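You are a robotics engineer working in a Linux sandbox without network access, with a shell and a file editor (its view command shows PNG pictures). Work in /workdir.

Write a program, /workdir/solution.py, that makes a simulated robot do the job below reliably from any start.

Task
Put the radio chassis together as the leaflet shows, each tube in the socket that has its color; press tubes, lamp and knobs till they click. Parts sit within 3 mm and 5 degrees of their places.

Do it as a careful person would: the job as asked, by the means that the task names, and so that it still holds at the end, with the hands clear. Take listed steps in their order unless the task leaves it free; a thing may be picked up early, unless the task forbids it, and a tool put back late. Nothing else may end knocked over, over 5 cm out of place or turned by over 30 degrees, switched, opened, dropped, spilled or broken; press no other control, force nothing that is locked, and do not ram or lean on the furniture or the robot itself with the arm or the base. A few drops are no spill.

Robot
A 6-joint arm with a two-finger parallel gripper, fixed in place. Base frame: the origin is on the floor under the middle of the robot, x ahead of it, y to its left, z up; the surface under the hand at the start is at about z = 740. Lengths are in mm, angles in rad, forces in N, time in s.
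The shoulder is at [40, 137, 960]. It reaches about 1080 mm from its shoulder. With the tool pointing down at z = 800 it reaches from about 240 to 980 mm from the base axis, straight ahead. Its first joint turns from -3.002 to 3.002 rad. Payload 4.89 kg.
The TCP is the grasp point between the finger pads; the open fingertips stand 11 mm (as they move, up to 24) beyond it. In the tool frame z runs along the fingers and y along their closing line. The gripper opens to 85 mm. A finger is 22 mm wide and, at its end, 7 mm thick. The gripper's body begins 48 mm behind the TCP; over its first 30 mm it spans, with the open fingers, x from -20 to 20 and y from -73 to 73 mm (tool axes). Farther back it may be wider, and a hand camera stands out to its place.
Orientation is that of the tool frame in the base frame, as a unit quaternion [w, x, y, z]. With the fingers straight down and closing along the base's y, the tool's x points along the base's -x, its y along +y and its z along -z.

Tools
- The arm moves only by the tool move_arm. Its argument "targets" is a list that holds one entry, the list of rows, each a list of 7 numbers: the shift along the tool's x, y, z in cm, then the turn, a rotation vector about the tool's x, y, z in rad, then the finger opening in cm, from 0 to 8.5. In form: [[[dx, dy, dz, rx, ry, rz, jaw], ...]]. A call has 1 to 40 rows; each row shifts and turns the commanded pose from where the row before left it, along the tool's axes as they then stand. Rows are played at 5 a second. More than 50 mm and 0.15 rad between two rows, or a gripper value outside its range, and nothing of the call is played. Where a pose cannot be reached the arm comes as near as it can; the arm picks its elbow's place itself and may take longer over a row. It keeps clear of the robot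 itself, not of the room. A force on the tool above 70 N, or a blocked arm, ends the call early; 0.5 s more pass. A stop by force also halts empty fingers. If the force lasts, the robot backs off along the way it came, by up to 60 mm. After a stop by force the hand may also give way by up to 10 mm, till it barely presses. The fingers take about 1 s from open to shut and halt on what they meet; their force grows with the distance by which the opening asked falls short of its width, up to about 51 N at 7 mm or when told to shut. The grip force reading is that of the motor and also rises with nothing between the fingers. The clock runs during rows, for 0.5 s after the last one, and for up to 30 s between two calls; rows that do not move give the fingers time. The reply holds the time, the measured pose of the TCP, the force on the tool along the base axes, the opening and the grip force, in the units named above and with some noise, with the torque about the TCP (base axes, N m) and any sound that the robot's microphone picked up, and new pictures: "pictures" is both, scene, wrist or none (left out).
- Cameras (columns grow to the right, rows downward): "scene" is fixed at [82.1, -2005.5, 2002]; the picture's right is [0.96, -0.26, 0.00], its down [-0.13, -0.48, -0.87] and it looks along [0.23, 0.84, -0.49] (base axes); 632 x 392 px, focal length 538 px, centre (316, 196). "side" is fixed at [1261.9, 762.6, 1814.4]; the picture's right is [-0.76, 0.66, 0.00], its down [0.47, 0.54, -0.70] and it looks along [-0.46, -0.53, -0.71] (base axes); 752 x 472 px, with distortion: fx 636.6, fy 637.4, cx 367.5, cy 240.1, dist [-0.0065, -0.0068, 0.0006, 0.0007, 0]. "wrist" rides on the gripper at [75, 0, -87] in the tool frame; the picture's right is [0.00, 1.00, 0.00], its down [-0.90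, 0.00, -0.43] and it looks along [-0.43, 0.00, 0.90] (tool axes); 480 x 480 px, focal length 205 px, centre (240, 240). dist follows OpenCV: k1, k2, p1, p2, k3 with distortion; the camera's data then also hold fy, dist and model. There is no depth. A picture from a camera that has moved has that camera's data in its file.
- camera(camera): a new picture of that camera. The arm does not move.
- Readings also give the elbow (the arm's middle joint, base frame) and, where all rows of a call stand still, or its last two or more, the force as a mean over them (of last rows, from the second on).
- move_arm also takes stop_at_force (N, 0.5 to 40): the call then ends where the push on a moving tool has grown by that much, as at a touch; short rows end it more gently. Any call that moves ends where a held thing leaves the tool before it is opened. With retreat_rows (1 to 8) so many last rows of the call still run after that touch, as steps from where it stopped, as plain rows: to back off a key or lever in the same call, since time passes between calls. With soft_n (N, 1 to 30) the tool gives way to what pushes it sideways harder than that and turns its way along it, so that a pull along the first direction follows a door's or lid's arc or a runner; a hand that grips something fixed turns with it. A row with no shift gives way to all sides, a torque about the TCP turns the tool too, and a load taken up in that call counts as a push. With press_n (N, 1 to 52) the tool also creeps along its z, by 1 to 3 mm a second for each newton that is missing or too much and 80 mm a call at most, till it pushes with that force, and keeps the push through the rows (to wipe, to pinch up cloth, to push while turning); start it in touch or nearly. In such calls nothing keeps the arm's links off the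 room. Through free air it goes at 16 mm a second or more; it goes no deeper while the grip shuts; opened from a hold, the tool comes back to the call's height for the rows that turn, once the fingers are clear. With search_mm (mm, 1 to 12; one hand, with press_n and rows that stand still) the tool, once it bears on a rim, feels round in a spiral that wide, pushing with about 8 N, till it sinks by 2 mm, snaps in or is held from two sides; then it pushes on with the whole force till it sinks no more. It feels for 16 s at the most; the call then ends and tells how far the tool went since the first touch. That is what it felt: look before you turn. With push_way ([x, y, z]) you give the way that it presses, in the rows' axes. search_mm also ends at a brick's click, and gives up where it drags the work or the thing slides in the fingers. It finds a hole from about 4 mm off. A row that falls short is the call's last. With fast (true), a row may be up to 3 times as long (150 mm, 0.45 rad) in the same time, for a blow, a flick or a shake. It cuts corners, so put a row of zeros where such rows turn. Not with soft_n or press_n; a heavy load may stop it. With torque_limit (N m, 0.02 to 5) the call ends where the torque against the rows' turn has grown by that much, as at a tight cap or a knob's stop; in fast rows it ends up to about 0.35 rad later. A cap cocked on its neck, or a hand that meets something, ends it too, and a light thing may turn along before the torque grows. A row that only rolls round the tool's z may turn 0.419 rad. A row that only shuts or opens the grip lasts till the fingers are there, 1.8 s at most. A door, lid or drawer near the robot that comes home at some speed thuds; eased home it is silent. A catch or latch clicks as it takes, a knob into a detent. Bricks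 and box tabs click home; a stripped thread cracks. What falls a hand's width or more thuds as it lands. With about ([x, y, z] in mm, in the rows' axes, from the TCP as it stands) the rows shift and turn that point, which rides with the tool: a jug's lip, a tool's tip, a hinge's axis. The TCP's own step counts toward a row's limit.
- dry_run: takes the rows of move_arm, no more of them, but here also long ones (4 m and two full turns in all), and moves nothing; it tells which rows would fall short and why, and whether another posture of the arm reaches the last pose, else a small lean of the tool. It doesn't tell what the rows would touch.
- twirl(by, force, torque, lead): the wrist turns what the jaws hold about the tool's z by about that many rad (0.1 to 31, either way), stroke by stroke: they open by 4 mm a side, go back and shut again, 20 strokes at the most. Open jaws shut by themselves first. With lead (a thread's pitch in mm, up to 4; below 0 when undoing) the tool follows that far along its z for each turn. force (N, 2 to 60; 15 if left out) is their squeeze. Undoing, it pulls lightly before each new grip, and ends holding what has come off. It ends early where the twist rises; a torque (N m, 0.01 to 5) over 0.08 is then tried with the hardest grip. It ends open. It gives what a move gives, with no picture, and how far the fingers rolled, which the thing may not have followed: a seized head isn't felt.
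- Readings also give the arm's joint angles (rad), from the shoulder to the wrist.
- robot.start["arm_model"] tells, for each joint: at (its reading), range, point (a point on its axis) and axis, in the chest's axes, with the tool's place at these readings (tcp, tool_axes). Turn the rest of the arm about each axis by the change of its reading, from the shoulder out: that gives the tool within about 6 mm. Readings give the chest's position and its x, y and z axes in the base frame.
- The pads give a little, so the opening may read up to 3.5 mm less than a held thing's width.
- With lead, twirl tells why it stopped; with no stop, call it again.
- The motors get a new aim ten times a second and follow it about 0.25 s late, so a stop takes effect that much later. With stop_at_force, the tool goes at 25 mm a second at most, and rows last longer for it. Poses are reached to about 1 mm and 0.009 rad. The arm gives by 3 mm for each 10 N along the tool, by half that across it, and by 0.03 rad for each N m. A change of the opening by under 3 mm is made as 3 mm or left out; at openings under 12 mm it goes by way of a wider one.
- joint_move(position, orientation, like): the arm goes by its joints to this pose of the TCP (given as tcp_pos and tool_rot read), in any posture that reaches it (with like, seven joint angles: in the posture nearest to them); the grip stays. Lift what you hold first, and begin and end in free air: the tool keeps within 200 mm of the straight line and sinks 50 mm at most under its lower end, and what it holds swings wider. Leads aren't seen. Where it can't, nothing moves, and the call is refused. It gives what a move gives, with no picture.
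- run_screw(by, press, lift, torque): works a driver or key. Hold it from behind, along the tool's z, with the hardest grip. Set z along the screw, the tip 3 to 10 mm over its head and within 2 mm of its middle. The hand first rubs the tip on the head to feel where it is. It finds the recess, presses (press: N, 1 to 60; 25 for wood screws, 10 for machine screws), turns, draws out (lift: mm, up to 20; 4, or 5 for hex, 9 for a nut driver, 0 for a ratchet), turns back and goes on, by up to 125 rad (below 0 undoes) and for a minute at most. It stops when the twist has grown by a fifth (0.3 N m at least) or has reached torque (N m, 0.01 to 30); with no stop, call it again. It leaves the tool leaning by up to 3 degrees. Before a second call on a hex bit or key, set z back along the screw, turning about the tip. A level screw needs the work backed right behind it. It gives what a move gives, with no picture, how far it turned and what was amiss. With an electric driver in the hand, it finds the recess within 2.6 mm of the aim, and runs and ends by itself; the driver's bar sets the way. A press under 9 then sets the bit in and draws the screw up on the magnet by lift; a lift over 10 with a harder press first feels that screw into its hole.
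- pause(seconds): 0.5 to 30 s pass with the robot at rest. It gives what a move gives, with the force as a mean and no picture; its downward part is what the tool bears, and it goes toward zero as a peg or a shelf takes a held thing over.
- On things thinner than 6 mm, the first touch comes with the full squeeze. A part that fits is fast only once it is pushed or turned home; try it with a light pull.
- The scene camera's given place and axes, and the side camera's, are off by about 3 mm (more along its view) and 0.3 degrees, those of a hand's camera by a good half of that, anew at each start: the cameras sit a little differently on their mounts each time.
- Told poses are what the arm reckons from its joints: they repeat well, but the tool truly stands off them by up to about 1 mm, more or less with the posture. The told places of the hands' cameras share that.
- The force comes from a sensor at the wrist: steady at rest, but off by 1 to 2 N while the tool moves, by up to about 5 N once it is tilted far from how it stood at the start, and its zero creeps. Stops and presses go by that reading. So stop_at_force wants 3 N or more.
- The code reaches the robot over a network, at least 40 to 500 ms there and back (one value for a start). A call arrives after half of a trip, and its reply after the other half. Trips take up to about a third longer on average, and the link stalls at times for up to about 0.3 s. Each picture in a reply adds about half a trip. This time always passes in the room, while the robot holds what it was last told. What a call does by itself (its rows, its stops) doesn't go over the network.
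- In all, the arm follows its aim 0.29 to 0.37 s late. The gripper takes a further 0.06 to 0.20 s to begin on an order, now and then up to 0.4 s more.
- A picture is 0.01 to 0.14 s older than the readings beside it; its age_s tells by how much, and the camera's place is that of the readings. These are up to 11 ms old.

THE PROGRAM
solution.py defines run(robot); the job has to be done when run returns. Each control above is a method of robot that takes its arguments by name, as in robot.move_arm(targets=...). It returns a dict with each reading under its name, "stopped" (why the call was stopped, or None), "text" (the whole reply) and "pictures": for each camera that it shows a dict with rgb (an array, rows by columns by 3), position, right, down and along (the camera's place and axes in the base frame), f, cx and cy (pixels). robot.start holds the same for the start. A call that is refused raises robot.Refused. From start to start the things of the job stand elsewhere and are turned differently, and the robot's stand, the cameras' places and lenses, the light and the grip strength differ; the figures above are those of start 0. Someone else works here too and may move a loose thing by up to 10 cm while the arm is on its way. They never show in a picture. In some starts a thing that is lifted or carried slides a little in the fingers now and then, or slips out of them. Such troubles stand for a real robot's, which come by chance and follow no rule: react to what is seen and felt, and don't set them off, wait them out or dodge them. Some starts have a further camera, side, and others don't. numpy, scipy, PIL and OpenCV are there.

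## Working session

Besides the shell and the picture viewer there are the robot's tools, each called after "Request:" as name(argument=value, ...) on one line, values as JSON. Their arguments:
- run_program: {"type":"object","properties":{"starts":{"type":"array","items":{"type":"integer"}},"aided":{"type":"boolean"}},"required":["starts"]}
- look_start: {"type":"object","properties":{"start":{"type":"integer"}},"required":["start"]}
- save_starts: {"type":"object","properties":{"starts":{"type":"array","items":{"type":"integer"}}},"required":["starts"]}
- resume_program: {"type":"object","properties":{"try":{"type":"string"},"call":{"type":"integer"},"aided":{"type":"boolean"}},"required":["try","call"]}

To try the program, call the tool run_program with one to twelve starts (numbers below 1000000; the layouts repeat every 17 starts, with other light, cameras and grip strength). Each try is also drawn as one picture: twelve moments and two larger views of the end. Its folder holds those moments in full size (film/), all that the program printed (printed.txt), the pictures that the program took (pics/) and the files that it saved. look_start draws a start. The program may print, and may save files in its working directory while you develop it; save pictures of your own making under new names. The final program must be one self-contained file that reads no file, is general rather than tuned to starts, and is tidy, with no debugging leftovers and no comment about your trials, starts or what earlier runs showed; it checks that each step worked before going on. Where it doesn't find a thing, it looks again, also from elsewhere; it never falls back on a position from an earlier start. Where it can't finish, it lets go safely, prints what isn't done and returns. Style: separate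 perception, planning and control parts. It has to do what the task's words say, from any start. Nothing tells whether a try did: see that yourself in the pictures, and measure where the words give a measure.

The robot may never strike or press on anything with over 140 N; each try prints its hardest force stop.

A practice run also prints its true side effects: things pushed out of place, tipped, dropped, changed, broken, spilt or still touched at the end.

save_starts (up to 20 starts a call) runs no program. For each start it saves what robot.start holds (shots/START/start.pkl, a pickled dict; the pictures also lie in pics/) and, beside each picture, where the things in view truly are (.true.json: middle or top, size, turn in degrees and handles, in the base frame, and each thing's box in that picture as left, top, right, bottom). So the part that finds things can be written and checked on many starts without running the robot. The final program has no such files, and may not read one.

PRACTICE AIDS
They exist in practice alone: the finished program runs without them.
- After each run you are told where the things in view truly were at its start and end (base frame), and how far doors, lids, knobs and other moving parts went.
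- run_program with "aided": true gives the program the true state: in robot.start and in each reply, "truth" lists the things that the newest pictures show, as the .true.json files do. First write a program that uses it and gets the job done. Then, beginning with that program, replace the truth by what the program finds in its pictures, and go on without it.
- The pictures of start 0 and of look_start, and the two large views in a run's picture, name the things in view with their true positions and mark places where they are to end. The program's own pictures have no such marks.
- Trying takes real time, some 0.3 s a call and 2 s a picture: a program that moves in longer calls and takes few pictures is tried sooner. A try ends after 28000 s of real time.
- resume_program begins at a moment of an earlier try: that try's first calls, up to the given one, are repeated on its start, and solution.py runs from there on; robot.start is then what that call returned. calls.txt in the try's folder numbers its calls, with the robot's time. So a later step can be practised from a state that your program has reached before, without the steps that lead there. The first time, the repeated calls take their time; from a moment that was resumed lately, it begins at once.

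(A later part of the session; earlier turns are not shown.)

```bash
cd /workdir && cat src/c_perception.py | head -520
```

```text
# ======================================================================================
# Perception
# ======================================================================================

BIN_LOW, BIN_SIZE, BIN_COUNT = np.array([-1.0, -1.4, -2.2]), np.array([0.04, 0.05, 0.25]), (68, 52, 15)
VOXEL = 2.5
INSET = 2.5
TABLE_HEIGHT = 740.0
TABLE_AREA = (730, -80), (350, 680)
MIN_SUPPORT, MIN_WORTH = 0.33, 0.55


def read_pose(reply):
    return frame(Rotation.from_quat(np.roll(reply['tool_rot'], -1)).as_matrix(), reply['tcp_pos'])


def camera_pose(picture):
    axes = np.stack([picture['right'], picture['down'], picture['along']], 1)
    return frame(Rotation.from_matrix(axes).as_matrix(), picture['position'])


class Camera:
    """The wrist camera: its told and its true pose in the tool frame, and the colour of the light."""

    def __init__(self, start):
        tool = frame(Rotation.from_matrix(np.transpose(start['arm_model']['tool_axes'])).as_matrix(), start['tcp_pos'])
        self.told = inverse(tool) @ camera_pose(start['pictures']['wrist'])
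        self.mount = self.told.copy()
        self.table_colour = self.likeness = None

    def learn_light(self, views):
        """Takes the commonest colour for the table's, and rates every colour for each material."""
        colours = np.vstack([view.colours[:view.size[1] // 2:3, ::3].reshape(-1, 3) for view in views])
        self.table_colour = np.median(colours, 0)
        for width in (0.1, 0.06, 0.04, 0.04):
            self.table_colour = np.median(colours[length((colours - self.table_colour)[:, :2]) < width], 0)
        counts = np.bincount(self.colour_bin(colours), minlength=np.prod(BIN_COUNT)).reshape(BIN_COUNT)
        usual = ndimage.gaussian_filter(counts / len(colours), (0.8, 0.8, 1.2)).ravel() + 0.3 / counts.size
        bins = BIN_LOW + (np.indices(BIN_COUNT).reshape(3, -1).T + 0.5) * BIN_SIZE
        self.likeness = {'mirror': np.zeros(len(bins), np.float32)}
        for name, mean in COLOURS.items():
            tint = np.array(mean[:2]) - GREY
            variance = np.diag([0, 0, 0.4 ** 2])
            variance[:2, :2] = np.outer(tint, tint) * 0.22 ** 2 + np.eye(2) * (0.04 + 0.03 * mean[2] ** 2) ** 2
            density = sum(share * (1 + dot(offset @ np.linalg.inv(variance), offset) / 6) ** -4.5
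                          for share, offset in ((1, bins - mean), (0.35, bins - mean - SHADE)))
            self.likeness[name] = np.minimum(np.log(0.25 + 0.75 * density / density.sum() / usual), 3).astype(np.float32)

    def colour_bin(self, colours):
        index = ((colours - self.table_colour - BIN_LOW) / BIN_SIZE).astype(int)
        return np.ravel_multi_index(np.moveaxis(index, -1, 0), BIN_COUNT, mode='clip')


class View:
    """A picture of the wrist camera, with the pose of the tool that it was taken from."""

    def __init__(self, reply, camera):
        picture = reply['pictures']['wrist']
        self.camera, self.focal = camera, picture['f']
        self.centre = np.array([picture['cx'], picture['cy']]) - 0.5
        self.tool = frame((camera_pose(picture) @ inverse(camera.told))[:3, :3], reply['tcp_pos'])
        self.opening = round(reply['gripper_width'])
        self.rgb = picture['rgb']
        self.size = np.array(self.rgb.shape[1::-1])
        self.tone = np.sqrt(cv2.GaussianBlur(self.rgb.astype(np.float32), (0, 0), 0.7) / 255 + 0.02)
        logs = np.log(cv2.GaussianBlur(self.rgb.astype(np.float32), (0, 0), 0.8) + 5)
        self.colours = np.dstack([logs[..., 0] - logs[..., 1], logs[..., 2] - logs[..., 1], logs.mean(-1)])
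        self.grain = np.median(length(self.tone[:, 2:] - self.tone[:, :-2])) / 2

    @property
    def pose(self):
        return self.tool @ self.camera.mount

    def pixels(self, local):
        """The pixels of points given in the camera's frame."""
        return self.centre + self.focal * local[..., :2] / np.maximum(local[..., 2:], 1.0)

    def project(self, points):
        return self.pixels(apply(inverse(self.pose), points))

    def frames(self, pixels, border=4):
        return np.all((pixels > border) & (pixels < self.size - 1 - border), -1)

    def sees(self, points, things):
        """Which points are in the picture and hidden neither by the hand nor by (shape, pose) things."""
        eye = self.pose[:3, 3]
        seen = self.frames(self.project(points))
        start = points + 0.6 * unit(eye - points)
        step = eye - start
        local = apply(inverse(self.tool), start), rotate(inverse(self.tool), step)
        for box in hand_boxes(self.opening):
            seen &= ~box.blocks(*local, -0.7)
        for shape, pose in things:
            offset = apply(pose, shape.middle) - start
            t = np.clip(dot(offset, step) / dot(step, step), 0, 1)
            near = seen & (length(offset - t[:, None] * step) < shape.radius + 2)
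            if near.any():
                back = inverse(pose)
                seen[near] = ~shape.blocks(apply(back, start[near]), rotate(back, step[near]))
        return seen

    def likeness(self, points, material):
        """How much more like this material than like anything else the points look, as a logarithm."""
        return self.camera.likeness[material][self.camera.colour_bin(lookup(self.colours, self.project(points)[None])[0])]

    def colour_bins(self, known):
        """The colour bin of each pixel; -1 where the hand or the hull of a known cloud of points shows."""
        bins = self.camera.colour_bin(self.colours).astype(np.float32)
        hand = [apply(self.tool, list(product(*zip(box.low, box.high)))) for box in hand_boxes(self.opening)]
        for cloud in hand + [cloud for cloud in known if apply(inverse(self.pose), cloud)[:, 2].min() > 30]:
            cv2.fillConvexPoly(bins, cv2.convexHull(self.project(cloud).round().astype(np.int32)), -1)
        return bins

    def find_edges(self, pixels, normals, reach):
        """The offsets along the normals of the best edges within reach, and their strengths (0..1)."""
        offsets = np.arange(-reach - 1, reach + 1.01, 1 / 3)
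        line = pixels[:, None] + normals[:, None] * offsets[:, None]
        tangents = (normals[:, ::-1] * (-1, 1))[:, None]
        before, on, after = (lookup(self.tone, line + k * tangents, cv2.INTER_CUBIC) for k in (-1, 0, 1))
        profile = (before + on + after) / 3
        slope = length(profile[:, 4:] - profile[:, :-4]) * 0.75
        peaks = (slope[:, 1:-1] >= slope[:, :-2]) & (slope[:, 1:-1] > slope[:, 2:])
        merit = peaks * slope[:, 1:-1] * np.exp(-0.5 * (offsets[3:-3] / (0.6 * reach)) ** 2)
        rows, best = np.arange(len(pixels)), merit.argmax(1) + 1
        left, peak, right = (slope[rows, best + k] for k in (-1, 0, 1))
        fraction = np.clip(0.5 * (left - right) / np.minimum(left - 2 * peak + right, -1e-9), -1, 1)
        across = np.maximum(peak - length(after - before)[rows, best + 2] / 2, 0) * merit.any(1)
        return offsets[best + 2] + fraction / 3, across ** 2 / (across ** 2 + (2.5 * self.grain + 0.004) ** 2)


def lookup(image, pixels, how=cv2.INTER_LINEAR):
    """The image's values at pixels given as an array of rows by columns by 2."""
    return cv2.remap(image, pixels.astype(np.float32), None, how)


@dataclass
class Match:
    """A pose fitted to pictures. `support` is the share of the edges in view that were found."""
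    pose: np.ndarray
    support: float = 0.0
    count: float = 0.0


def edge_equations(view, points, tangents, pivot, reach):
    """Measures edges. Returns offsets, strengths and the offsets' slopes by body and camera motion."""
    camera = view.pose
    local, direction = apply(inverse(camera), points), rotate(inverse(camera), tangents)
    pixels = view.pixels(local)
    along = view.pixels(local + 0.1 * direction) - pixels
    normals = unit(along)[:, ::-1] * (-1, 1)
    offsets, strengths = view.find_edges(pixels, normals, reach)
    slope = np.c_[normals, -dot(normals, local[:, :2]) / local[:, 2]] * (view.focal / local[:, 2:])
    in_base = rotate(camera, slope)
    return offsets, strengths, np.c_[in_base, np.cross(points - pivot, in_base), -slope, -np.cross(local, slope)]


def fit(shape, pose, views, others=(), reaches=(4, 3, 2, 2), freedom=(5, 5, 5, 0.3, 0.3, 0.3), axes=np.eye(3),
        fixed=np.zeros(3), calibrate=False):
    """Moves a shape till its edges lie on those in the pictures.

    `freedom` is the expected error of the pose along and about `axes`. Edges that only tell about
    the direction `fixed` count little. With `calibrate` the camera's mount is corrected as well.
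    Neighbouring edge points share their errors, so together they count for no more than the
    shape's size warrants.
    """
    basis = np.kron(np.eye(2), axes)
    stiffness = np.zeros((12, 12))
    stiffness[:6, :6] = basis @ np.diag(1 / np.square(freedom)) @ basis.T
    stiffness[6:, 6:] = np.diag(1 / np.square([4, 4, 4, 0.01, 0.01, 0.01])) * (1 if calibrate else 1e12)
    total, outlines = np.zeros(12), []
    for stage, reach in enumerate(reaches):
        if stage in (0, len(reaches) - 2):
            outlines = [(view, *visible_outline(shape, pose, view, others)) for view in views]
        pivot = apply(pose, shape.middle)
        equations = [edge_equations(view, apply(pose, points), rotate(pose, tangents), pivot, reach)
                     for view, points, tangents in outlines if len(points)]
        if not equations:
            return Match(pose)
        offsets, strengths, slopes = (np.concatenate(column) for column in zip(*equations))
        emphasis = 1 - 0.9 * (unit(slopes[:, :3]) @ fixed) ** 2
        step, trust = np.zeros(12), emphasis * min(1, 0.4 * shape.radius * len(equations) / emphasis.sum())
        for width in np.geomspace(0.6 * reach, max(0.5, 0.25 * reach), 5):
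            weights = trust * strengths / (1 + ((offsets - slopes @ step) / width) ** 2) ** 2
            normal = slopes.T @ (slopes * weights[:, None]) + stiffness
            step = np.linalg.solve(normal, slopes.T @ (weights * offsets) - stiffness @ total)
        total += step
        pose = moved(turned(pose, step[3:6], pivot), step[:3])
        if calibrate:
            views[0].camera.mount = views[0].camera.mount @ frame(origin=step[6:9]) @ turn(step[9:])
    support = np.average(strengths * np.exp(-((offsets - slopes @ step) / 0.9) ** 2), weights=emphasis)
    return Match(pose, support, emphasis.sum())


def visible_outline(shape, pose, view, others):
    eye = apply(inverse(pose), view.pose[:3, 3])
    points, tangents = shape.outline(eye)
    sideways = length(np.cross(unit(eye - points), tangents)) > 0.25
    points, tangents = points[sideways], tangents[sideways]
    seen = view.sees(apply(pose, points), [(shape, pose), *others])
    return points[seen], tangents[seen]


def colour_agreement(shape, pose, views, others):
    """How well the pictures show each of a shape's materials where the pose puts it (0: by chance)."""
    pick = np.random.default_rng(0).permutation(len(shape.points))[:500]
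    points, normals, colours = apply(pose, shape.points[pick]), rotate(pose, shape.normals[pick]), shape.colours[pick]
    ratings = {}
    for view in views:
        seen = dot(normals, unit(view.pose[:3, 3] - points)) > 0.35
        seen[seen] = view.sees(points[seen], [(shape, pose), *others])
        for name in set(colours[seen]):
            ratings.setdefault(name, []).extend(view.likeness(points[seen & (colours == name)], name))
    weights = [np.sqrt(len(values)) for values in ratings.values()]
    return np.average([np.mean(values) for values in ratings.values()], weights=weights) if ratings else 0.0


class ColourVolume:
    """For each material, how much each point over the table looks like it, averaged over the views."""

    def __init__(self, views, low, high, materials, known):
        self.low = np.array(low, float)
        columns, rows, levels = np.ceil((high - self.low) / VOXEL).astype(int)
        table = np.stack([views[0].camera.likeness[name] for name in materials], 1)
        values = np.zeros((len(materials), levels, rows, columns), np.int8)
        pictures = [(view, view.colour_bins(known)) for view in views]
        for level in range(levels):
            total, count = np.zeros((rows * columns, len(materials)), np.float32), np.ones(rows * columns, np.float32)
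            for view, bins in pictures:
                plane = (inverse(view.pose) @ frame(np.eye(3) * VOXEL, self.low + level * VOXEL * Z))[:3, [0, 1, 3]]
                lens = np.array([[view.focal, 0, view.centre[0]], [0, view.focal, view.centre[1]], [0, 0, 1]])
                seen = cv2.warpPerspective(bins, lens @ plane, (columns, rows), borderValue=-1,
                                           flags=cv2.INTER_NEAREST | cv2.WARP_INVERSE_MAP).ravel()
                depth = plane[2, 0] * np.arange(columns) + plane[2, 1] * np.arange(rows)[:, None] + plane[2, 2]
                inside = np.flatnonzero((seen >= 0) & (depth.ravel() > 40) & (depth.ravel() < 520))
                total[inside] += table[seen[inside].astype(int)]
                count[inside] += 1
            values[:, level] = np.round(32 * total / count[:, None]).T.reshape(-1, rows, columns)
        self.layers, self.size = dict(zip(materials, values)), (levels, rows, columns)

    def contrast(self, material, size):
        """The likeness to a material, less that of the surroundings; a rim is only a thin line."""
        layers = self.layers[material]
        if material == 'rim':
            return layers - ndimage.uniform_filter(layers, (1, 5, 5), np.int16)
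        return layers - ndimage.uniform_filter(np.maximum(layers, 0), (1, round(size / VOXEL), round(size / VOXEL)), np.int16)

    @staticmethod
    def probes(thing, rest):
        """Points that show from above on a resting thing, with their materials and weights."""
        shape = thing.shape
        free = ~shape.blocks(shape.points + 0.5 * shape.normals, np.tile(200 * rest[2, :3], (len(shape.points), 1)))
        free &= rotate(rest, shape.normals)[:, 2] > -0.05
        probes = []
        for name in sorted(set(shape.colours[free]) & set(COLOURS)):
            inside = shape.points - (INSET if name != 'rim' else 0) * shape.normals
            choice = np.random.default_rng(0).permutation(inside[free & (shape.colours == name)])
            weight = np.sqrt(len(choice)) * (2 if name == thing.colour else 1)
            probes += [(point, name, weight / len(choice[:30])) for point in apply(rest, choice[:30])]
        points, names, weights = zip(*probes)
        return np.array(points), names, np.float32(weights / np.sum(weights))

    def proposals(self, thing, heights, count, allowed):
        """The likeliest poses of a thing that rests at one of these heights and in an allowed place."""
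        levels, rows, columns = self.size
        shape = thing.shape
        edge = int(shape.radius / VOXEL) + 2
        contrast = {name: np.pad(self.contrast(name, 2 * shape.radius), ((0, 0), (edge, edge), (edge, edge)))
< truncated lines 268-276 >
...07, 9 / shape.radius)) if turns else [0.0]
            for heading, height in product(headings, heights):
                cells = np.round((apply(about(Z, heading), points) + (height - self.low[2]) * Z) / VOXEL).astype(int)
                score = penalty.copy()
                for (x, y, z), name, weight in zip(cells + (edge, edge, 0), names, weights):
                    score += weight * contrast[name][np.clip(z, 0, levels - 1), y:y + rows, x:x + columns]
                for _ in range(4):
                    _, best, _, (x, y) = cv2.minMaxLoc(score)
                    found.append((best, shift(*places[y, x, :2], height) @ about(Z, heading) @ rest))
                    cv2.circle(score, (x, y), 7, -999, -1)
        return distinct(thing, found, count)

    def tumbled(self, thing, count, allowed):
        """The likeliest poses of a thing that may lie any way, by a random search."""
        shape, random = thing.shape, np.random.default_rng(0)
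        names = sorted(set(shape.colours) & set(COLOURS))
        contrast = np.array([self.contrast(name, 2 * shape.radius) for name in names])
        groups = [random.permutation(np.flatnonzero(shape.colours == name)) for name in names]
        weights = np.concatenate([np.full(len(group[:50]), np.sqrt(len(group)) / len(group[:50])) for group in groups])
        chosen = np.concatenate([group[:50] for group in groups])
        material, normals = np.searchsorted(names, shape.colours[chosen]), shape.normals[chosen]
        points = shape.points[chosen] - (INSET if thing.colour != 'rim' else 0) * normals
        marked = material == names.index(thing.colour)

        def score(poses):
            x, y, z = np.moveaxis(np.round((apply(poses, points) - self.low) / VOXEL).astype(int), -1, 0)
            values = contrast.take(np.ravel_multi_index((material, z, y, x), contrast.shape, mode='clip'))
            shown = weights * (1 + marked) * (poses[:, 2, :3] @ normals.T > -0.3)
            middles = apply(poses, shape.middle) * (1, 1, 0) + self.low * Z
            return np.where(allowed(middles) & (z.min(1) >= -1), dot(values, shown) / (shown.sum(1) + 1e-9), -999)

        chances = np.maximum(contrast[names.index(thing.colour)].ravel(), 0.01).astype(float) ** 3
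        cells = np.unravel_index(random.choice(len(chances), 30000, p=chances / chances.sum()), self.size)
        poses = frame(Rotation.random(30000, random).as_matrix(), self.low + VOXEL * np.stack(cells[::-1], 1))
        poses = poses @ frame(origin=-random.choice(points[marked], len(poses)))
        poses = poses[np.argsort(-np.concatenate([score(chunk) for chunk in np.split(poses, 10)]))[:3000]]
        blocks = np.floor(apply(poses, shape.middle) / (0.5 * shape.radius, 0.5 * shape.radius, 25))
        poses = poses[np.sort(np.unique(np.c_[blocks, np.arange(len(poses)) % 4], axis=0, return_index=True)[1])[:400]]
        centred, values = frame(origin=shape.middle), score(poses)
        for size in np.geomspace(8, 1.5, 120):
            steps = random.normal(0, size, (2, len(poses), 3))
            trials = moved(poses @ centred @ turn(steps[0] / shape.radius) @ inverse(centred), 0.5 * steps[1])
            better = (trial_values := score(trials)) > values
            poses[better], values[better] = trials[better], trial_values[better]
        return distinct(thing, zip(values, poses), count)


def distinct(thing, scored_poses, count):
    """The best of the poses, leaving out those that are much like a better one."""
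    middle, kept = thing.shape.middle, []
    spacing = np.clip(0.6 * thing.shape.radius, 15, 40)
    for _, pose in sorted(scored_poses, key=lambda entry: -entry[0]):
        close = [other for other in kept if length(apply(other, middle) - apply(pose, middle)) < spacing]
        if len(close) < 4 and all(length(rotation_vector(inverse(other) @ thing.spun_like(pose, other))) > 0.5
                                  or abs(other[2, 3] - pose[2, 3]) > 5 for other in close):
            kept.append(pose)
            if len(kept) == count:
                break
    return kept


class Scene:
    """Where the chassis, the trays and the parts are, as far as the pictures have shown."""

    def __init__(self, start):
        self.camera = Camera(start)
        self.floor = TABLE_HEIGHT
        self.chassis = Thing('chassis', chassis_shape(), 'blue', tilts(0))
        self.trays = [Thing('tube tray', tube_tray_shape(), 'dark wood', tilts(0)),
                      Thing('parts tray', parts_tray_shape(), 'wood', tilts(0))]
        self.leaflet = Thing('leaflet', leaflet_shape(), 'white', tilts(0))
        self.parts = kit()
        self.steps = leaflet_steps()
        self.seats = sum(self.steps, [])

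    def things(self, *without):
        return [thing for thing in (self.chassis, *self.trays, *self.parts)
                if thing.pose is not None and thing not in without]

    def bodies(self, *without):
        return [(thing.shape, thing.pose) for thing in self.things(*without)]

    def seated_parts(self):
        return [seat.part for seat in self.seats if seat.part]

    def loose_parts(self):
        return [part for part in self.parts if part not in self.seated_parts()]

    def seat_pose(self, seat):
        return self.chassis.pose @ shift(*seat.place)

    def leaflet_gap(self, points):
        """How far points stay from the leaflet. Till it is found, all behind the chassis is taken to be it."""
        if self.chassis.pose is None:
            return np.full(points.shape[:-1], np.inf)
        pose, reach = (self.chassis.pose @ shift(110), np.inf) if self.leaflet.pose is None else (self.leaflet.pose, 235)
        x, y, z = np.moveaxis(apply(inverse(pose), points), -1, 0)
        return np.maximum(np.cos(LEAFLET_SLOPE) * z - np.sin(LEAFLET_SLOPE) * x - 2, np.abs(y) - reach)

    def before_leaflet(self, places):
        return self.leaflet_gap(places) > -3

    def beside_chassis(self, places):
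        return self.before_leaflet(places) & np.any(np.abs(apply(inverse(self.chassis.pose), places)[..., :2]) > (95, 155), -1)

    def near_trays(self, places):
        near = [length(places - tray.pose[:3, 3]) < 260 if tray.pose is not None else places[..., 0] > 0 for tray in self.trays]
        return self.beside_chassis(places) & np.any(near, 0)

    def clear_of_fixtures(self, places):
        fixtures = self.things(*self.parts)
        return self.beside_chassis(places) & np.all([length(places - thing.pose[:3, 3]) > 190 for thing in fixtures], 0)

    def volume(self, wanted, views, middle, reach, height=110):
        """The colours of the wanted things in a box on the table, as far as no known part explains them."""
        corner, middle = np.array([*np.broadcast_to(reach, 2), 0]), np.array([*middle[:2], self.floor])
        materials = sorted({name for thing in wanted for name in thing.shape.colours} & set(COLOURS))
        known = [apply(part.pose, part.shape.cloud) for part in self.things(self.chassis, *self.trays, *wanted)]
        if self.chassis.pose is not None and self.chassis not in wanted:
            known += [apply(self.chassis.pose @ solid.at, solid.faces(4)[0]) for solid in self.chassis.shape.solids[1:]]
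        return ColourVolume(views, middle - corner, middle + corner + height * Z, materials, known)

    @staticmethod
    def nearest_views(views, point, count):
        views = [view for view in views if view.sees(point[None], [])[0]]
        return sorted(views, key=lambda view: length(view.pose[:3, 3] - point))[:count]

    def overlaps(self, thing, pose):
        """Whether a thing in this pose would lie in the table, in the chassis or in another part."""
        points = apply(pose, thing.shape.points[::3] - 2 * thing.shape.normals[::3])
        inside = np.zeros(len(points), bool)
        for other in self.things(thing, *self.trays):
            if length(other.middle - points[0]) < other.shape.radius + 2 * thing.shape.radius:
                inside |= other.shape.blocks(apply(inverse(other.pose), points), 0 * points + 0.01)
                if other.name == thing.name and length(other.middle - apply(pose, thing.shape.middle)) < 15:
                    return True
        return points[:, 2].min() < self.floor - 3 or inside.mean() > 0.15

    def rate(self, thing, match, views):
        """The worth of a match by its edges and colours; 0 if it isn't to be believed."""
        if match.count < 25 or match.support < MIN_SUPPORT:
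            return 0.0
        colour = colour_agreement(thing.shape, match.pose, views, self.bodies(thing))
        needed = -0.5 if thing.colour == 'rim' else 0.1
        return match.support + 0.1 * colour if colour > needed else 0.0

    def find_fixture(self, thing, volume, views, allowed, count=6):
        """Looks for the chassis or a tray, which stand flat on the table."""
        matches = [fit(thing.shape, pose, self.nearest_views(views, pose[:3, 3], 6), self.bodies(thing),
                       (9, 7, 5, 4, 3, 2, 2), (9, 9, 1.5, 1e-4, 1e-4, 0.06))
                   for pose in volume.proposals(thing, [self.floor], count, allowed)]
        best = max(matches, key=lambda match: match.support)
        report(f'  {thing.name} {[round(float(m.support), 2) for m in matches]}')  # dev
        if best.support > 0.25:
            self.place_fixture(thing, best.pose)
        return best.support > 0.25

    def find_leaflet(self, views):
        """Looks for the leaflet, which stands behind the chassis and faces it."""
        matches = []
        for x, y in product((140, 190), range(-180, 181, 60)):
            pose = self.chassis.pose @ shift(x, y)
            matches.append(fit(self.leaflet.shape, pose, self.nearest_views(views, pose[:3, 3], 8), self.bodies(),
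                               (40, 30, 22, 16, 12, 8, 5, 3, 2, 2), (40, 40, 1.5, 1e-4, 1e-4, 0.2)))
        best = max(matches, key=lambda match: match.support)
        report(f'  leaflet {[round(float(m.support), 2) for m in matches]}')  # dev
        self.leaflet.pose = best.pose if best.support > 0.4 else None

    def adjust_tray(self, tray, views):
        """Fits a tray from several poses near its own, as shadows and its outline can mislead."""
        views = self.nearest_views(views, tray.middle, 7)
        changes = [about(Z, np.pi), *shift([0, 5, -5, 0, 0], [0, 0, 0, 5, -5])]
        matches = [fit(tray.shape, tray.pose @ change, views, self.bodies(tray), (4, 3, 2, 2), (3, 3, 0.5, 1e-4, 1e-4, 0.03))
                   for change in changes]
        tray.pose = max(matches, key=lambda match: match.support).pose
        report(f'  adjust {tray.name} {[round(float(m.support), 2) for m in matches]} {describe(tray)}')  # dev

    def calibrate(self, views):
        """Corrects the camera's mount so that the chassis looks right from all sides."""
        views = self.nearest_views(views, self.chassis.middle, 14)
        match = fit(self.chassis.shape, self.chassis.pose, views, self.bodies(self.chassis), (7, 6, 5, 4, 3, 2, 2),
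                    (5, 5, 5, 1e-4, 1e-4, 0.05), calibrate=True)
        self.chassis.pose, self.floor = match.pose, match.pose[2, 3]

    def find_part(self, part, proposals, views):
        """Fits a part to the pictures from each proposed pose, and takes the best fit if it is good enough."""
        best, found = MIN_WORTH, None
        part.lose()
        for pose in proposals:
            near = self.nearest_views(views, apply(pose, part.shape.middle), 5)
            match = fit(part.shape, pose, near, self.bodies(), (10, 7, 5, 3, 2, 2), (6, 6, 6, 0.25, 0.25, 0.25))
            worth = self.rate(part, match, near)
            if worth > best and not self.overlaps(part, match.pose):
                best, found = worth, match.pose
        part.pose = found
        report(f'  found {part.name} {best:.2f} {describe(part)}')  # dev
        return found is not None and self.track(part, self.nearest_views(views, part.middle, 6))

    def find_parts(self, views):
        """Looks by the trays for the parts that are still missing. True if all are found."""
        for _ in range(2):
            missing = [part for part in self.parts if part.pose is None]
            volume = self.volume(missing, views, *TABLE_AREA) if missing else None
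            for part in missing:
                heights = self.floor + np.array([DIAL_BLOCK] if part.name == 'dial plate' else [0, 6])
                self.find_part(part, volume.proposals(part, heights, 14, self.near_trays), views)
        return all(part.pose is not None for part in self.parts)

    def find_again(self, thing, views, middle, reach):
        """Looks for a thing that has been moved or has fallen, on whatever it may have come to rest."""
        volume = self.volume([thing], views, middle, reach, 150)
        if thing in self.parts:
            heights = self.floor + np.array([0, 6, DIAL_BLOCK if thing.name == 'dial plate' else 14, DECK, DECK + 9])
            proposals = volume.proposals(thing, heights, 30, self.before_leaflet) + volume.tumbled(thing, 30, self.before_leaflet)
            return self.find_part(thing, proposals + [self.seat_pose(seat) for seat in self.seats if seat.name == thing.name], views)
        return self.find_fixture(thing, volume, views, lambda places: places[..., 0] > 0, 10)

    def track(self, part, views, error=1.5):
        """Corrects a part's pose from fresh pictures. False if it isn't where it was."""
        others = self.bodies(part)
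        angle = 2 * error / part.shape.radius
        match = fit(part.shape, part.pose, views, others, (5, 3, 2, 2), (error,) * 3 + (angle,) * 3)
        if match.support < 0.5 and len(views) > 1:
            wider = fit(part.shape, part.pose, views, others, (14, 10, 7, 5, 3, 2, 2), (6, 6, 6, 0.25, 0.25, 0.25))
            match = wider if wider.support > max(match.support + 0.1, 0.45) else match
        lean = angle_between(match.pose[:3, 2], UP)
        if lean < 0.04 + 0.9 / part.shape.radius:
            upright = turned(match.pose, unit(np.cross(match.pose[:3, 2], UP)) * lean, apply(match.pose, part.shape.middle))
            level = fit(part.shape, upright, views, others, (2, 2), (1, 1, 1, 1e-4, 1e-4, angle))
            match = level if level.support > match.support - 0.03 else match
        believed = self.rate(part, match, views) > 0
        report(f'  track {part.name} {believed} {match.support:.2f} n{match.count:.0f} {change(part, part.pose, match.pose)}')  # dev
        if believed:
            part.pose = match.pose
        return believed

    def support(self, thing, view):
        """How well one picture bears out a thing's pose; None if too little of the thing is in view."""
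        size = thing.shape.radius
        if length(view.pose[:3, 3] - thing.middle) > 260 + 2 * size:
            return None
        match = fit(thing.shape, thing.pose, [view], self.bodies(thing), (3, 2), (1.5,) * 3 + (2 / size,) * 3)
        return match.support if match.count >= max(size, 20) else None

    def doubted(self, things, views):
```

```bash
cd /workdir && sed -n 264,280p src/c_perception.py; echo ......; sed -n 519,604p src/c_perception.py; sed -n 14,24p src/b_models.py
```

```text
        levels, rows, columns = self.size
        shape = thing.shape
        edge = int(shape.radius / VOXEL) + 2
        contrast = {name: np.pad(self.contrast(name, 2 * shape.radius), ((0, 0), (edge, edge), (edge, edge)))
                    for name in set(shape.colours) & set(COLOURS)}
        places = self.low + np.insert(np.indices((columns, rows)).T, 2, 0, -1) * VOXEL
        penalty = np.where(allowed(places), 0, -999).astype(np.float32)
        found = []
        for rest in thing.rests:
            rest = moved(rest, -apply(rest, shape.middle) * (1, 1, 0) - apply(rest, shape.cloud)[:, 2].min() * Z)
            points, names, weights = self.probes(thing, rest)
            turns = thing.symmetry if abs(rest[2, 2]) > 0.999 else 1
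            headings = spread(0, 2 * np.pi / turns, max(0.07, 9 / shape.radius)) if turns else [0.0]
            for heading, height in product(headings, heights):
                cells = np.round((apply(about(Z, heading), points) + (height - self.low[2]) * Z) / VOXEL).astype(int)
                score = penalty.copy()
                for (x, y, z), name, weight in zip(cells + (edge, edge, 0), names, weights):
......

    def doubted(self, things, views):
        """Those of the things that the pictures should show in their places, and don't."""
        supports = [[value for view in views if (value := self.support(thing, view)) is not None] for thing in things]
        report('  watch ' + ' '.join(f'{t.name[:5]} {max(v):.2f}' for t, v in zip(things, supports) if v and max(v) < 0.4))  # dev
        return [thing for thing, values in zip(things, supports) if values and max(values) < 0.16]

    def drop_doubted(self, parts, views):
        """Forgets the poses of the parts that are doubted, and frees their seats. Returns those parts."""
        doubted = self.doubted(parts, views)
        for part in doubted:
            report(f'DISPLACED {part.name}')  # dev
            part.lose()
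        for seat in self.seats:
            if seat.part in doubted:
                seat.part = None
        return doubted

    def place_fixture(self, thing, pose):
        """Sets the pose of a tray, or of the chassis together with the parts on it."""
        for seat in self.seats:
            if seat.part and thing is self.chassis:
                seat.part.pose = pose @ inverse(thing.pose) @ seat.part.pose
        thing.pose = pose

    def is_seated(self, part, seat):
        goal = self.seat_pose(seat)
        error = inverse(goal) @ part.spun_like(part.pose, goal)
        return length(apply(error, part.shape.middle) - part.shape.middle) < 4 and length(rotation_vector(error)) < 0.12

    def track_chassis(self, view):
        """Corrects the chassis's pose from a fresh picture. False if it isn't where it was."""
        for reaches, error in (((3, 2, 2), 0.7), ((16, 12, 8, 5, 3, 2, 2), 10)):
            match = fit(self.chassis.shape, self.chassis.pose, [view], self.bodies(self.chassis), reaches,
                        (error, error, 0.4, 1e-4, 1e-4, error / 150))
            report(f'  chassis {match.support:.2f} n{match.count:.0f} {change(self.chassis, self.chassis.pose, match.pose)}')  # dev
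            if match.support > MIN_SUPPORT:
                self.place_fixture(self.chassis, match.pose)
                return True
        return False

    @staticmethod
    def track_held(part, grip, view, pick):
        """The tool's pose in the held part's frame as the picture shows it; None if it can't be told.

        A part that has moved in the fingers has swung about their closing line, and has slid the
        way that was down at some time since the tool was at `pick`.
        """
        shape, pose, tool = part.shape, view.tool @ inverse(grip), view.tool
        cloud, pads, closing = apply(pose, shape.cloud), apply(tool, (0, 0, 10)), tool[:3, 1]
        size = length(cloud - pads).max()
        best = steady = fit(shape, pose, [view], [], (3, 2, 2), (0.5, 0.4, 0.5, 0.006, 0.015, 0.006), tool[:3, :3], closing)

        def worth(match):
            edges = (match.support - 0.25) * min(match.count / max(steady.count, 1), 1.2)
            return edges + 0.2 * colour_agreement(shape, match.pose, [view], [])

        most = worth(steady) + 0.05
        slants = spread(*sorted(np.arctan2(-at[2, 0], -at[2, 2]) for at in (pick, tool)), 0.5)
        swings = np.arange(-5, 6) * min(0.1, 3.5 / size)
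        for slant, slide, swing in product(slants, np.arange(0, min(17, 0.5 * size), 3), swings):
            axes = (tool @ about(Y, slant))[:3, :3]
            start = moved(turned(pose, swing * closing, pads), slide * axes[:, 2])
            match = fit(shape, start, [view], [], (4, 3, 2), (1.2, 0.4, 3, 0.008, 0.06, 0.008), axes, closing)
            handicap = 0.003 * length(apply(match.pose, shape.cloud) - cloud).mean()
            if match.support > best.support - 0.1 and (value := worth(match) - handicap) > most:
                best, most = match, value
        report(f'  held {part.name} {best.support:.2f} n{best.count:.0f} {change(part, pose, best.pose, view.tool)}')  # dev
        return inverse(best.pose) @ tool if best.support > 0.3 else None

    def turn_dot_up(self, can, views):
        """Makes the can's pose point to its end with the dot. False if neither end is in view."""
        votes = []
        for sign, z in ((1, 60.5), (-1, -0.5)):
            spot = apply(can.pose, 1.5 * circle(1.5, 1) + z * Z)
            for view in views:
                if sign * dot(can.pose[:3, 2], unit(view.pose[:3, 3] - spot[0])) > 0.3 and view.sees(spot, self.bodies(can)).all():
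                    around = apply(can.pose, 8.5 * circle(8.5, 4) + z * Z)
                    colours = [np.median(lookup(view.colours, view.project(p)[None])[0], 0) for p in (spot, around)]
                    votes.append(sign * (length((colours[0] - colours[1]) * (1, 1, 0.5)) - 0.22))
        report(f'  dot votes {np.round(votes, 2)}')  # dev
        if sum(votes) < 0:
            can.pose = can.pose @ shift(z=60) @ about(Y, np.pi)
        return abs(sum(votes)) > 0.1



# log(red / green), log(blue / green) and log(brightness) of the materials, less those of the table.
# SHADE is added to these on a face that gets only reflected light.
GREY, SHADE = np.array([0.11, 0.19]), np.array([0.02, -0.17, -0.55])
COLOURS = {
    'wood': (0.33, -0.15, 0.0), 'dark wood': (0.38, -0.13, -0.25), 'steel': (0.14, 0.01, -0.1),
    'aluminium': (0.11, 0.16, 0.3), 'rim': (0.11, 0.14, 0.3), 'brass': (0.33, -0.55, -0.4),
    'copper': (0.68, -0.6, -0.6), 'iron': (0.13, 0.15, -1.15), 'bakelite': (0.42, -0.06, -1.05),
    'getter': (0.09, 0.2, -0.45), 'red': (1.08, -0.1, -0.7), 'green': (-0.45, -0.27, -0.65),
    'gold': (0.34, -0.66, -0.3), 'white': (0.11, 0.19, 0.35), 'black': (0.13, 0.15, -1.05),
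    'blue': (-0.23, 0.69, -0.9), 'amber': (0.54, -0.72, -0.1), 'gasket': (0.15, 0.15, -0.05),
```

```bash
cd /workdir && cat src/d_planning.py
```

```text
# ======================================================================================
# Planning
# ======================================================================================

BACK_OFF = 45.0
LIFT = 35.0
HOVER = 14.0
ROOM = 12.0
CARRY_HEIGHT = 105.0
MAX_LEAN = 1.45
REGRASP_COST = 1.5


class Kinematics:
    """The arm's joint angles in closed form, in the posture that it starts in."""

    def __init__(self, start):
        model = start['arm_model']
        points, axes = np.array(model['point']), np.array(model['axis'])
        self.base = points[0] + start['chest position']
        self.upper, self.fore = (length(np.cross(points[b] - points[a], axes[1])) for a, b in ((1, 3), (3, 4)))
        self.side = dot(points[5] - points[0], axes[1])
        self.wrist = abs(dot(points[6] - points[5], axes[5]))
        self.hand = dot(model['tcp'] - points[5], axes[6])

    def solve(self, tools):
        """Returns the angles (turret, pitch, swing, roll) that make up the tools' orientations,
        the elbow's bend, and points along the wrist and the forearm."""
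        x, z = tools[..., :3, 0], tools[..., :3, 2]
        centre = tools[..., :3, 3] - self.hand * z - self.base
        turret = (np.arctan2(centre[..., 1], centre[..., 0])
                  - np.arcsin(np.clip(self.side / length(centre[..., :2]), -1, 1)))
        ahead = np.stack([np.cos(turret), np.sin(turret), 0 * turret], -1)
        left = np.cross(UP, ahead)
        link = unit(np.cross(z, left))
        angles = np.stack([turret, np.arctan2(-link[..., 2], dot(link, ahead)), np.arcsin(np.clip(dot(z, left), -1, 1)),
                           np.arctan2(dot(np.cross(x, link), z), -dot(link, x))], -1)
        corner = centre - self.wrist * link
        out, up = dot(corner, ahead), corner[..., 2]
        bend = np.arccos(np.clip((out ** 2 + up ** 2 - self.upper ** 2 - self.fore ** 2) / (2 * self.upper * self.fore), -1, 1))
        lift = np.arctan2(out, up) - np.arctan2(self.fore * np.sin(bend), self.upper + self.fore * np.cos(bend))
        elbow = self.upper * (np.sin(lift)[..., None] * ahead + np.cos(lift)[..., None] * UP)
        end = corner - self.side * left
        links = [(centre + 100 * z, centre - 25 * z), (centre, corner - 25 * link), (corner, end - 25 * left),
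                 (end, (end + elbow) / 2)]
        return angles, bend, self.base + np.stack([a + t * (b - a) for a, b in links for t in np.linspace(0, 1, 6)], -2)

    def strain(self, tools):
        """A cost of each pose for the arm; infinite where it can't be reached."""
        angles, bend, _ = self.solve(tools)
        reached = (bend > 0.2) & (bend < 2.7) & np.all(np.abs(angles) < (2.0, 1.5, 1.3, 2.95), -1)
        return np.where(reached, 3 * np.maximum(0.55 - bend, 0) + 0.01 * angles[..., 3] ** 2, np.inf)

    def between(self, start, goal):
        """Poses along a straight line that start and end gently, with the wrist turning within its range."""
        angles = self.solve(np.array([start, goal]))[0]
        size = max(length(goal[:3, 3] - start[:3, 3]) / 30, np.abs(angles[1] - angles[0]).sum() / 0.095)
        t = (1 - np.cos(np.linspace(0, np.pi, int(size) + 3)[1:, None])) / 2
        turret, pitch, swing, roll = (angles[0] + t * (angles[1] - angles[0])).T
        rotation = about(Z, turret) @ about(Y, pitch) @ about(X, swing) @ DOWN @ about(Z, roll)
        return moved(rotation, start[:3, 3] + t * (goal[:3, 3] - start[:3, 3]))


class Obstacles:
    """The table, the leaflet behind the chassis and the things in the scene, less those left out."""

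    def __init__(self, scene, kinematics, *without):
        self.kinematics, self.scene = kinematics, scene
        clouds = [apply(thing.pose, thing.shape.cloud) for thing in scene.things(*without)]
        self.points = np.vstack([[[0, 0, scene.floor + 9]], *clouds])
        self.points = self.points[self.points[:, 2] > scene.floor + 2]
        self.tree = cKDTree(self.points)

    def over_planes(self, points):
        return np.minimum(points[..., 2] - self.scene.floor, self.scene.leaflet_gap(points))

    def gap(self, points, limit):
        return np.minimum(self.tree.query(points, distance_upper_bound=limit)[0], self.over_planes(points))

    def clearance(self, tools, opening, load=None):
        """How far the hand, the arm and a load (points in the tool frame) stay from everything, up to ROOM."""
        boxes = hand_boxes(round(opening)) + ATTACHMENTS
        low, high = np.array([box.low for box in boxes]), np.array([box.high for box in boxes])
        corners = np.vstack([list(product(*zip(a, b))) for a, b in zip(low, high)])
        hand = apply(tools, corners)
        gaps = np.minimum(self.over_planes(hand).min(-1), ROOM)
        gaps = np.minimum(gaps, (self.gap(self.kinematics.solve(tools)[2], 52 + ROOM).min(-1) - 52))
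        if load is not None:
            gaps = np.minimum(gaps, self.gap(apply(tools, load), ROOM).min(-1))
        near = self.points[np.all((self.points > hand.min((0, 1)) - ROOM) & (self.points < hand.max((0, 1)) + ROOM), 1)]
        for k in np.flatnonzero(gaps > 0):
            local = (near - tools[k, :3, 3]) @ tools[k, :3, :3]
            local = local[(local[:, 2] < high[0, 2] + ROOM) & (np.abs(local[:, 1]) < high[:, 1].max() + ROOM)]
            local = local[(np.abs(local[:, 0]) < 20 + ROOM) | (local[:, 2] < ROOM - 78)][:, None]
            if len(local):
                outside = np.maximum(np.maximum(low - local, local - high), 0)
                gaps[k] = min(gaps[k], np.sqrt(dot(outside, outside).min()))
        return gaps


@dataclass
class Stance:
    """A pose of the tool on a part, and the opening with which the fingers come or go."""
    cost: float
    tool: np.ndarray = None
    opening: float = 0.0


@dataclass
class Transfer:
    """One move of a part: to its seat, or to a rest on the table from which it can be taken better."""
    cost: float
    width: float
    pick: Stance
    place: Stance
    target: np.ndarray
    seat: Seat = None


def backed_off(tool, distance=BACK_OFF):
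    return tool @ shift(z=-distance)


class Planner:
    """Chooses grasps, viewpoints and routes that are within reach and clear of everything known."""

    def __init__(self, scene, start):
        self.scene, self.kinematics = scene, Kinematics(start)

    def obstacles(self, *without):
        return Obstacles(self.scene, self.kinematics, *without)

    @staticmethod
    def spins(part, pose):
        """The poses in which the part is the same; for a round one, one of them has y level."""
        if part.symmetry:
            return pose @ about(Z, np.arange(part.symmetry) * 2 * np.pi / part.symmetry)
        return pose @ about(Z, np.arctan2(pose[2, 1], pose[2, 0] + 1e-9) + np.arange(24) * np.pi / 12)

    def stance(self, tools, width, obstacles, lift, plays, shunned=()):
        """The best of these poses for taking or leaving a part. `plays` pairs spare openings with costs."""
        lean = np.arccos(np.clip(-tools[:, 2, 2], -1, 1))
        if lean.min() > MAX_LEAN:
            return Stance(np.inf)
        costs = 0.25 * lean ** 2 + 3 * tools[:, 2, 1] ** 2 * (np.abs(tools[:, 2, 1]) > 0.55)
        for failed in shunned:
            costs += 3 * ((length((tools - failed)[:, :3, 3]) < 9) & (length(rotation_vector(inverse(failed) @ tools)) < 0.35))
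        costs = costs + np.maximum.reduce([self.kinematics.strain(poses) for poses in
                                           (tools, backed_off(tools), moved(tools, lift * UP))])
        best = Stance(np.inf)
        for k in np.argsort(costs):
            if costs[k] >= best.cost or lean[k] > MAX_LEAN:
                continue
            shut = obstacles.clearance(tools[k:k + 1], width)[0]
            if shut > 1.2:
                shut = min(shut, obstacles.clearance(moved(tools[k], np.outer([10, 25, lift], UP)), width).min())
            for play, drawback in plays if shut > 1.2 else ():
                opening = min(width + play, FULL_OPENING)
                gap = min(shut, obstacles.clearance(backed_off(tools[k], np.array([0, 12, 28, BACK_OFF])), opening).min())
                cost = costs[k] + drawback + 1.5 * max(1 - gap / 6, 0) ** 2 + 0.1 * (1 - gap / ROOM)
                if gap > 1.2 and cost < best.cost:
                    best = Stance(cost, tools[k], opening)
                if gap >= shut:
                    break
        return best

    def placement(self, part, grip, width, target, seat, obstacles):
        """The best stance in which to leave a part that is held with this grip at a target."""
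        return self.stance(self.spins(part, target) @ grip, width, obstacles, seat.depth + HOVER if seat else LIFT, ((7, 0),))

    def corrected(self, stance, part, grip, width, target, seat):
        """The stance adapted to a new grip and target. Where room is short, a slight tilt is let pass."""
        obstacles, pose = self.obstacles(part), stance.tool @ inverse(grip)
        goal = part.spun_like(target, pose)
        tools = [goal @ grip]
        if length(rotation_vector(inverse(goal) @ pose)) < 0.06:
            tools.append(moved(stance.tool, (goal - pose)[:3, 3]))
        for tool in tools:
            if obstacles.clearance(tool[None], stance.opening)[0] > 0.3 and np.isfinite(self.kinematics.strain(tool)):
                return replace(stance, tool=tool)
        return self.placement(part, grip, width, target, seat, obstacles)

    def picker(self, part, pose, obstacles):
        """A function that gives the best stance for taking a part in this pose with a grasp."""
        sources, plays = self.spins(part, pose), ((16, 0), (10, 0.2), (6, 0.6))
        return lru_cache(None)(lambda grasp: self.stance(sources @ grasp.tool, grasp.width, obstacles, LIFT, plays, part.shunned))

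    def transfer(self, part, choices, picker, target, seat, obstacles, bound=np.inf):
        """The best way to move a part to a target with one of these grasps; None if all cost `bound` or more."""
        best = None
        for grasp in sorted(choices, key=lambda grasp: grasp.cost):
            cost = grasp.cost if seat else 0.4 * grasp.cost
            if cost >= bound:
                break
            pick = picker(grasp)
            if cost + pick.cost < bound:
                place = self.placement(part, grasp.tool, grasp.width, target, seat, obstacles)
                if cost + pick.cost + place.cost < bound:
                    bound = cost + pick.cost + place.cost
                    best = Transfer(bound, grasp.width, pick, place, target, seat)
        return best

    def staging_spot(self, obstacles):
        """The roomiest place on the table between the trays and the chassis."""
        corners = np.array([thing.pose[:3, 3] for thing in (self.scene.chassis, *self.scene.trays) if thing.pose is not None])
        spots = np.random.default_rng(0).dirichlet(np.ones(len(corners)), 300) @ corners
        spot = spots[np.argmax(obstacles.tree.query(spots)[0])]
        return np.array([*spot[:2], self.scene.floor])

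    def staging_poses(self, part, obstacles, rests=None):
        """Poses on the free table in several directions: in these rests, or else in those that are easy to take."""
        spot, poses = self.staging_spot(obstacles), []
        for rest in rests or part.rests[1 if part.name in ('lamp', 'speaker') else 0:2]:
            turns = part.symmetry if abs(rest[2, 2]) > 0.999 else 1
            poses += list(about(Z, spread(0, 2 * np.pi / turns, 1.05 if turns == 1 else 0.5)) @ rest) if turns else [rest]
        return [moved(pose, spot - apply(pose, part.shape.middle) * (1, 1, 0) - apply(pose, part.shape.cloud)[:, 2].min() * UP)
                for pose in poses]

    def first_transfer(self, part, pose, seat, obstacles, stages, bound=np.inf):
        """The first move on the cheapest way to the seat that passes one pose of each stage at most."""
        picker = self.picker(part, pose, obstacles)
        best = self.transfer(part, part.grasps, picker, self.scene.seat_pose(seat), seat, obstacles, bound)
        for rest in stages[0] if stages else ():
            left = (best.cost if best else bound) - REGRASP_COST
            first = self.transfer(part, part.grasps, picker, rest, None, obstacles, left)
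            onward = first and self.first_transfer(part, rest, seat, obstacles, stages[1:], left - first.cost)
            if onward:
                best = replace(first, cost=first.cost + onward.cost + REGRASP_COST)
        return best

    def removal(self, part):
        """A move of a part to the free table by any grip that there is room for; or None."""
        obstacles, choices, best = self.obstacles(part), makeshift_grasps(part), None
        picker = self.picker(part, part.pose, obstacles)
        for rests, lift in ((part.rests, 0), ([part.pose], 7)):
            for rest in [] if best else self.staging_poses(part, obstacles, rests):
                bound = best.cost if best else np.inf
                best = self.transfer(part, choices, picker, moved(rest, lift * UP), None, obstacles, bound) or best
        return best

    def next_transfer(self, part, seat):
        """The next move on the way of a part to its seat, or None."""
        obstacles = self.obstacles(part)
        easy, every = (self.staging_poses(part, obstacles, rests) for rests in (None, part.rests))
        best = (self.first_transfer(part, part.pose, seat, obstacles, [easy])
                or self.first_transfer(part, part.pose, seat, obstacles, [every, easy]))
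        if best and best.pick.cost < 3:
            return best
        removal = self.removal(part)
        return removal if removal and (not best or removal.pick.cost < best.pick.cost - 1.5) else best

    def way_to_table(self, part, grip, width):
        """The best way to put a held part down, or None."""
        obstacles = self.obstacles(part)
        for rests in (None, part.rests, [part.pose]):
            places = [(self.placement(part, grip, width, rest, None, obstacles), rest)
                      for rest in self.staging_poses(part, obstacles, rests)]
            place, rest = min(places, key=lambda entry: entry[0].cost)
            if place.tool is not None:
                return Transfer(place.cost, width, None, place, rest)
        return None

    def clearing(self, part):
        """A loose neighbour of a part, and a move that takes it out of the way; or None."""
        neighbours = [other for other in self.scene.loose_parts() if other is not part and other.pose is not None]
        for other in sorted(neighbours, key=lambda other: length(other.middle - part.middle) - other.shape.radius)[:3]:
            if length(other.middle - part.middle) < other.shape.radius + 80 and (removal := self.removal(other)):
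                return other, removal
        return None

    def lift(self, part, tool, width):
        """The step by which to lift a part: straight up, unless something hangs over it."""
        obstacles, back = self.obstacles(part), inverse(part.pose)
        points = apply(back, obstacles.points[length(obstacles.points - part.middle) < part.shape.radius + 1.5 * LIFT])

        def cost(step):
            swept = part.shape.blocks(points, np.tile(rotate(back, -step), (len(points), 1)), 0.3)
            cramped = obstacles.clearance(moved(tool, np.outer(np.linspace(0.15, 1, 7), step)), width).min() < 0.5
            return swept.sum() + 50 * cramped + 0.3 * length(step[:2])

        return min(LIFT * np.vstack([UP] + [UP + slant * circle(1, 1) for slant in (0.4, 0.9)]), key=cost)

    def pressing(self, part):
        """The stance in which the shut fingertips lie on top of a part."""
        heart = apply(part.pose, (part.shape.cloud[:, 2].max() - 8) * Z)
        tools = [frame(origin=heart) @ about(Z, heading) @ about(Y, lean) @ DOWN @ shift(z=-8 - finger_reach(0))
                 for heading in np.arange(24) * np.pi / 12 for lean in (0, 0.15, 0.3, 0.45)]
        return self.stance(np.array(tools), 0, self.obstacles(part), HOVER, ((0, 0),))

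    def overview(self, height, spacing):
        """Poses in arcs at a height over the table, from which the camera covers all of it."""
        poses = []
        for k, radius in enumerate(spread(490, 930, spacing)):
            for angle in spread(-1.05, 0.8, 1.3 * spacing / radius)[::1 if k % 2 else -1]:
                poses.append(self.raised(about(Z, angle) @ shift(radius, 0, self.scene.floor) @ DOWN, self.scene.floor + height))
        return poses

    def viewpoint(self, point, heading, slant, distance=210):
        """A free pose of the tool, as near as can be to one whose camera looks at the point that way."""
        changes = np.array(list(product((0, 0.4, -0.4, 0.9, -0.9, 1.5, -1.5, 2.3, -2.3, 3.1), (0, 0.15, 0.3, 0.5), (0, 25, 55, 100))))
        headings, slants, distances = (changes + (heading, slant, distance)).T
        tools = about(Z, headings) @ about(Y, 0.3 - slants) @ DOWN
        sight = rotate(about(Z, headings) @ about(Y, -slants), -UP)
        tools = moved(tools, point - distances[:, None] * sight - rotate(tools, self.scene.camera.mount[:3, 3]))
        costs = self.kinematics.strain(tools) + np.abs(changes) @ (1, 2, 0.01)
        obstacles = self.obstacles()
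        for k in np.argsort(costs)[:np.isfinite(costs).sum()]:
            if tools[k, 2, 3] > self.scene.floor + CARRY_HEIGHT + 15 and obstacles.clearance(tools[k:k + 1], FULL_OPENING)[0] >= ROOM:
                return tools[k]
        return None

    def raised(self, tool, height):
        """The pose brought up to this height, and drawn toward the robot as far as the arm's reach demands."""
        inward = unit((self.kinematics.base - tool[:3, 3]) * (1, 1, 0))
        poses = moved(tool, max(height - tool[2, 3], 0) * UP + np.outer(np.arange(0, 200, 8), inward))
        return poses[np.argmax(np.isfinite(self.kinematics.strain(poses)))]

    def route(self, start, goal, opening, held=None, grip=None):
        """Poses from start to goal that pass over everything, or None."""
        obstacles = self.obstacles(held)
        load = apply(inverse(grip), held.shape.cloud[::3]) if held else None
        lowest = np.vstack([[[0, 0, 25]], load]) if held else np.array([[0, 0, 25]])
        hang = max(-rotate(pose, lowest)[:, 2].min() for pose in (start, goal))
        short = length(goal[:3, 3] - start[:3, 3]) < 60
        for height in self.scene.floor + hang + np.arange(30 if short else CARRY_HEIGHT, 300, 15):
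            first, last = self.raised(start, height), self.raised(goal, height)
            legs = [self.kinematics.between(a, b) for a, b in ((start, first), (first, last), (last, goal))]
            if not all(np.isfinite(self.kinematics.strain(leg[:-1])).all() for leg in legs[1:]):
                continue
            gaps = [obstacles.clearance(leg, opening, carried).min() for leg, carried in zip(legs, (None, load, load))]
            if gaps[1] >= ROOM - 2 and min(gaps) > 0.5:
                return np.concatenate([leg for leg in legs if not np.allclose(leg[0], leg[-1], atol=1e-5)] or legs[-1:])
        return None
```

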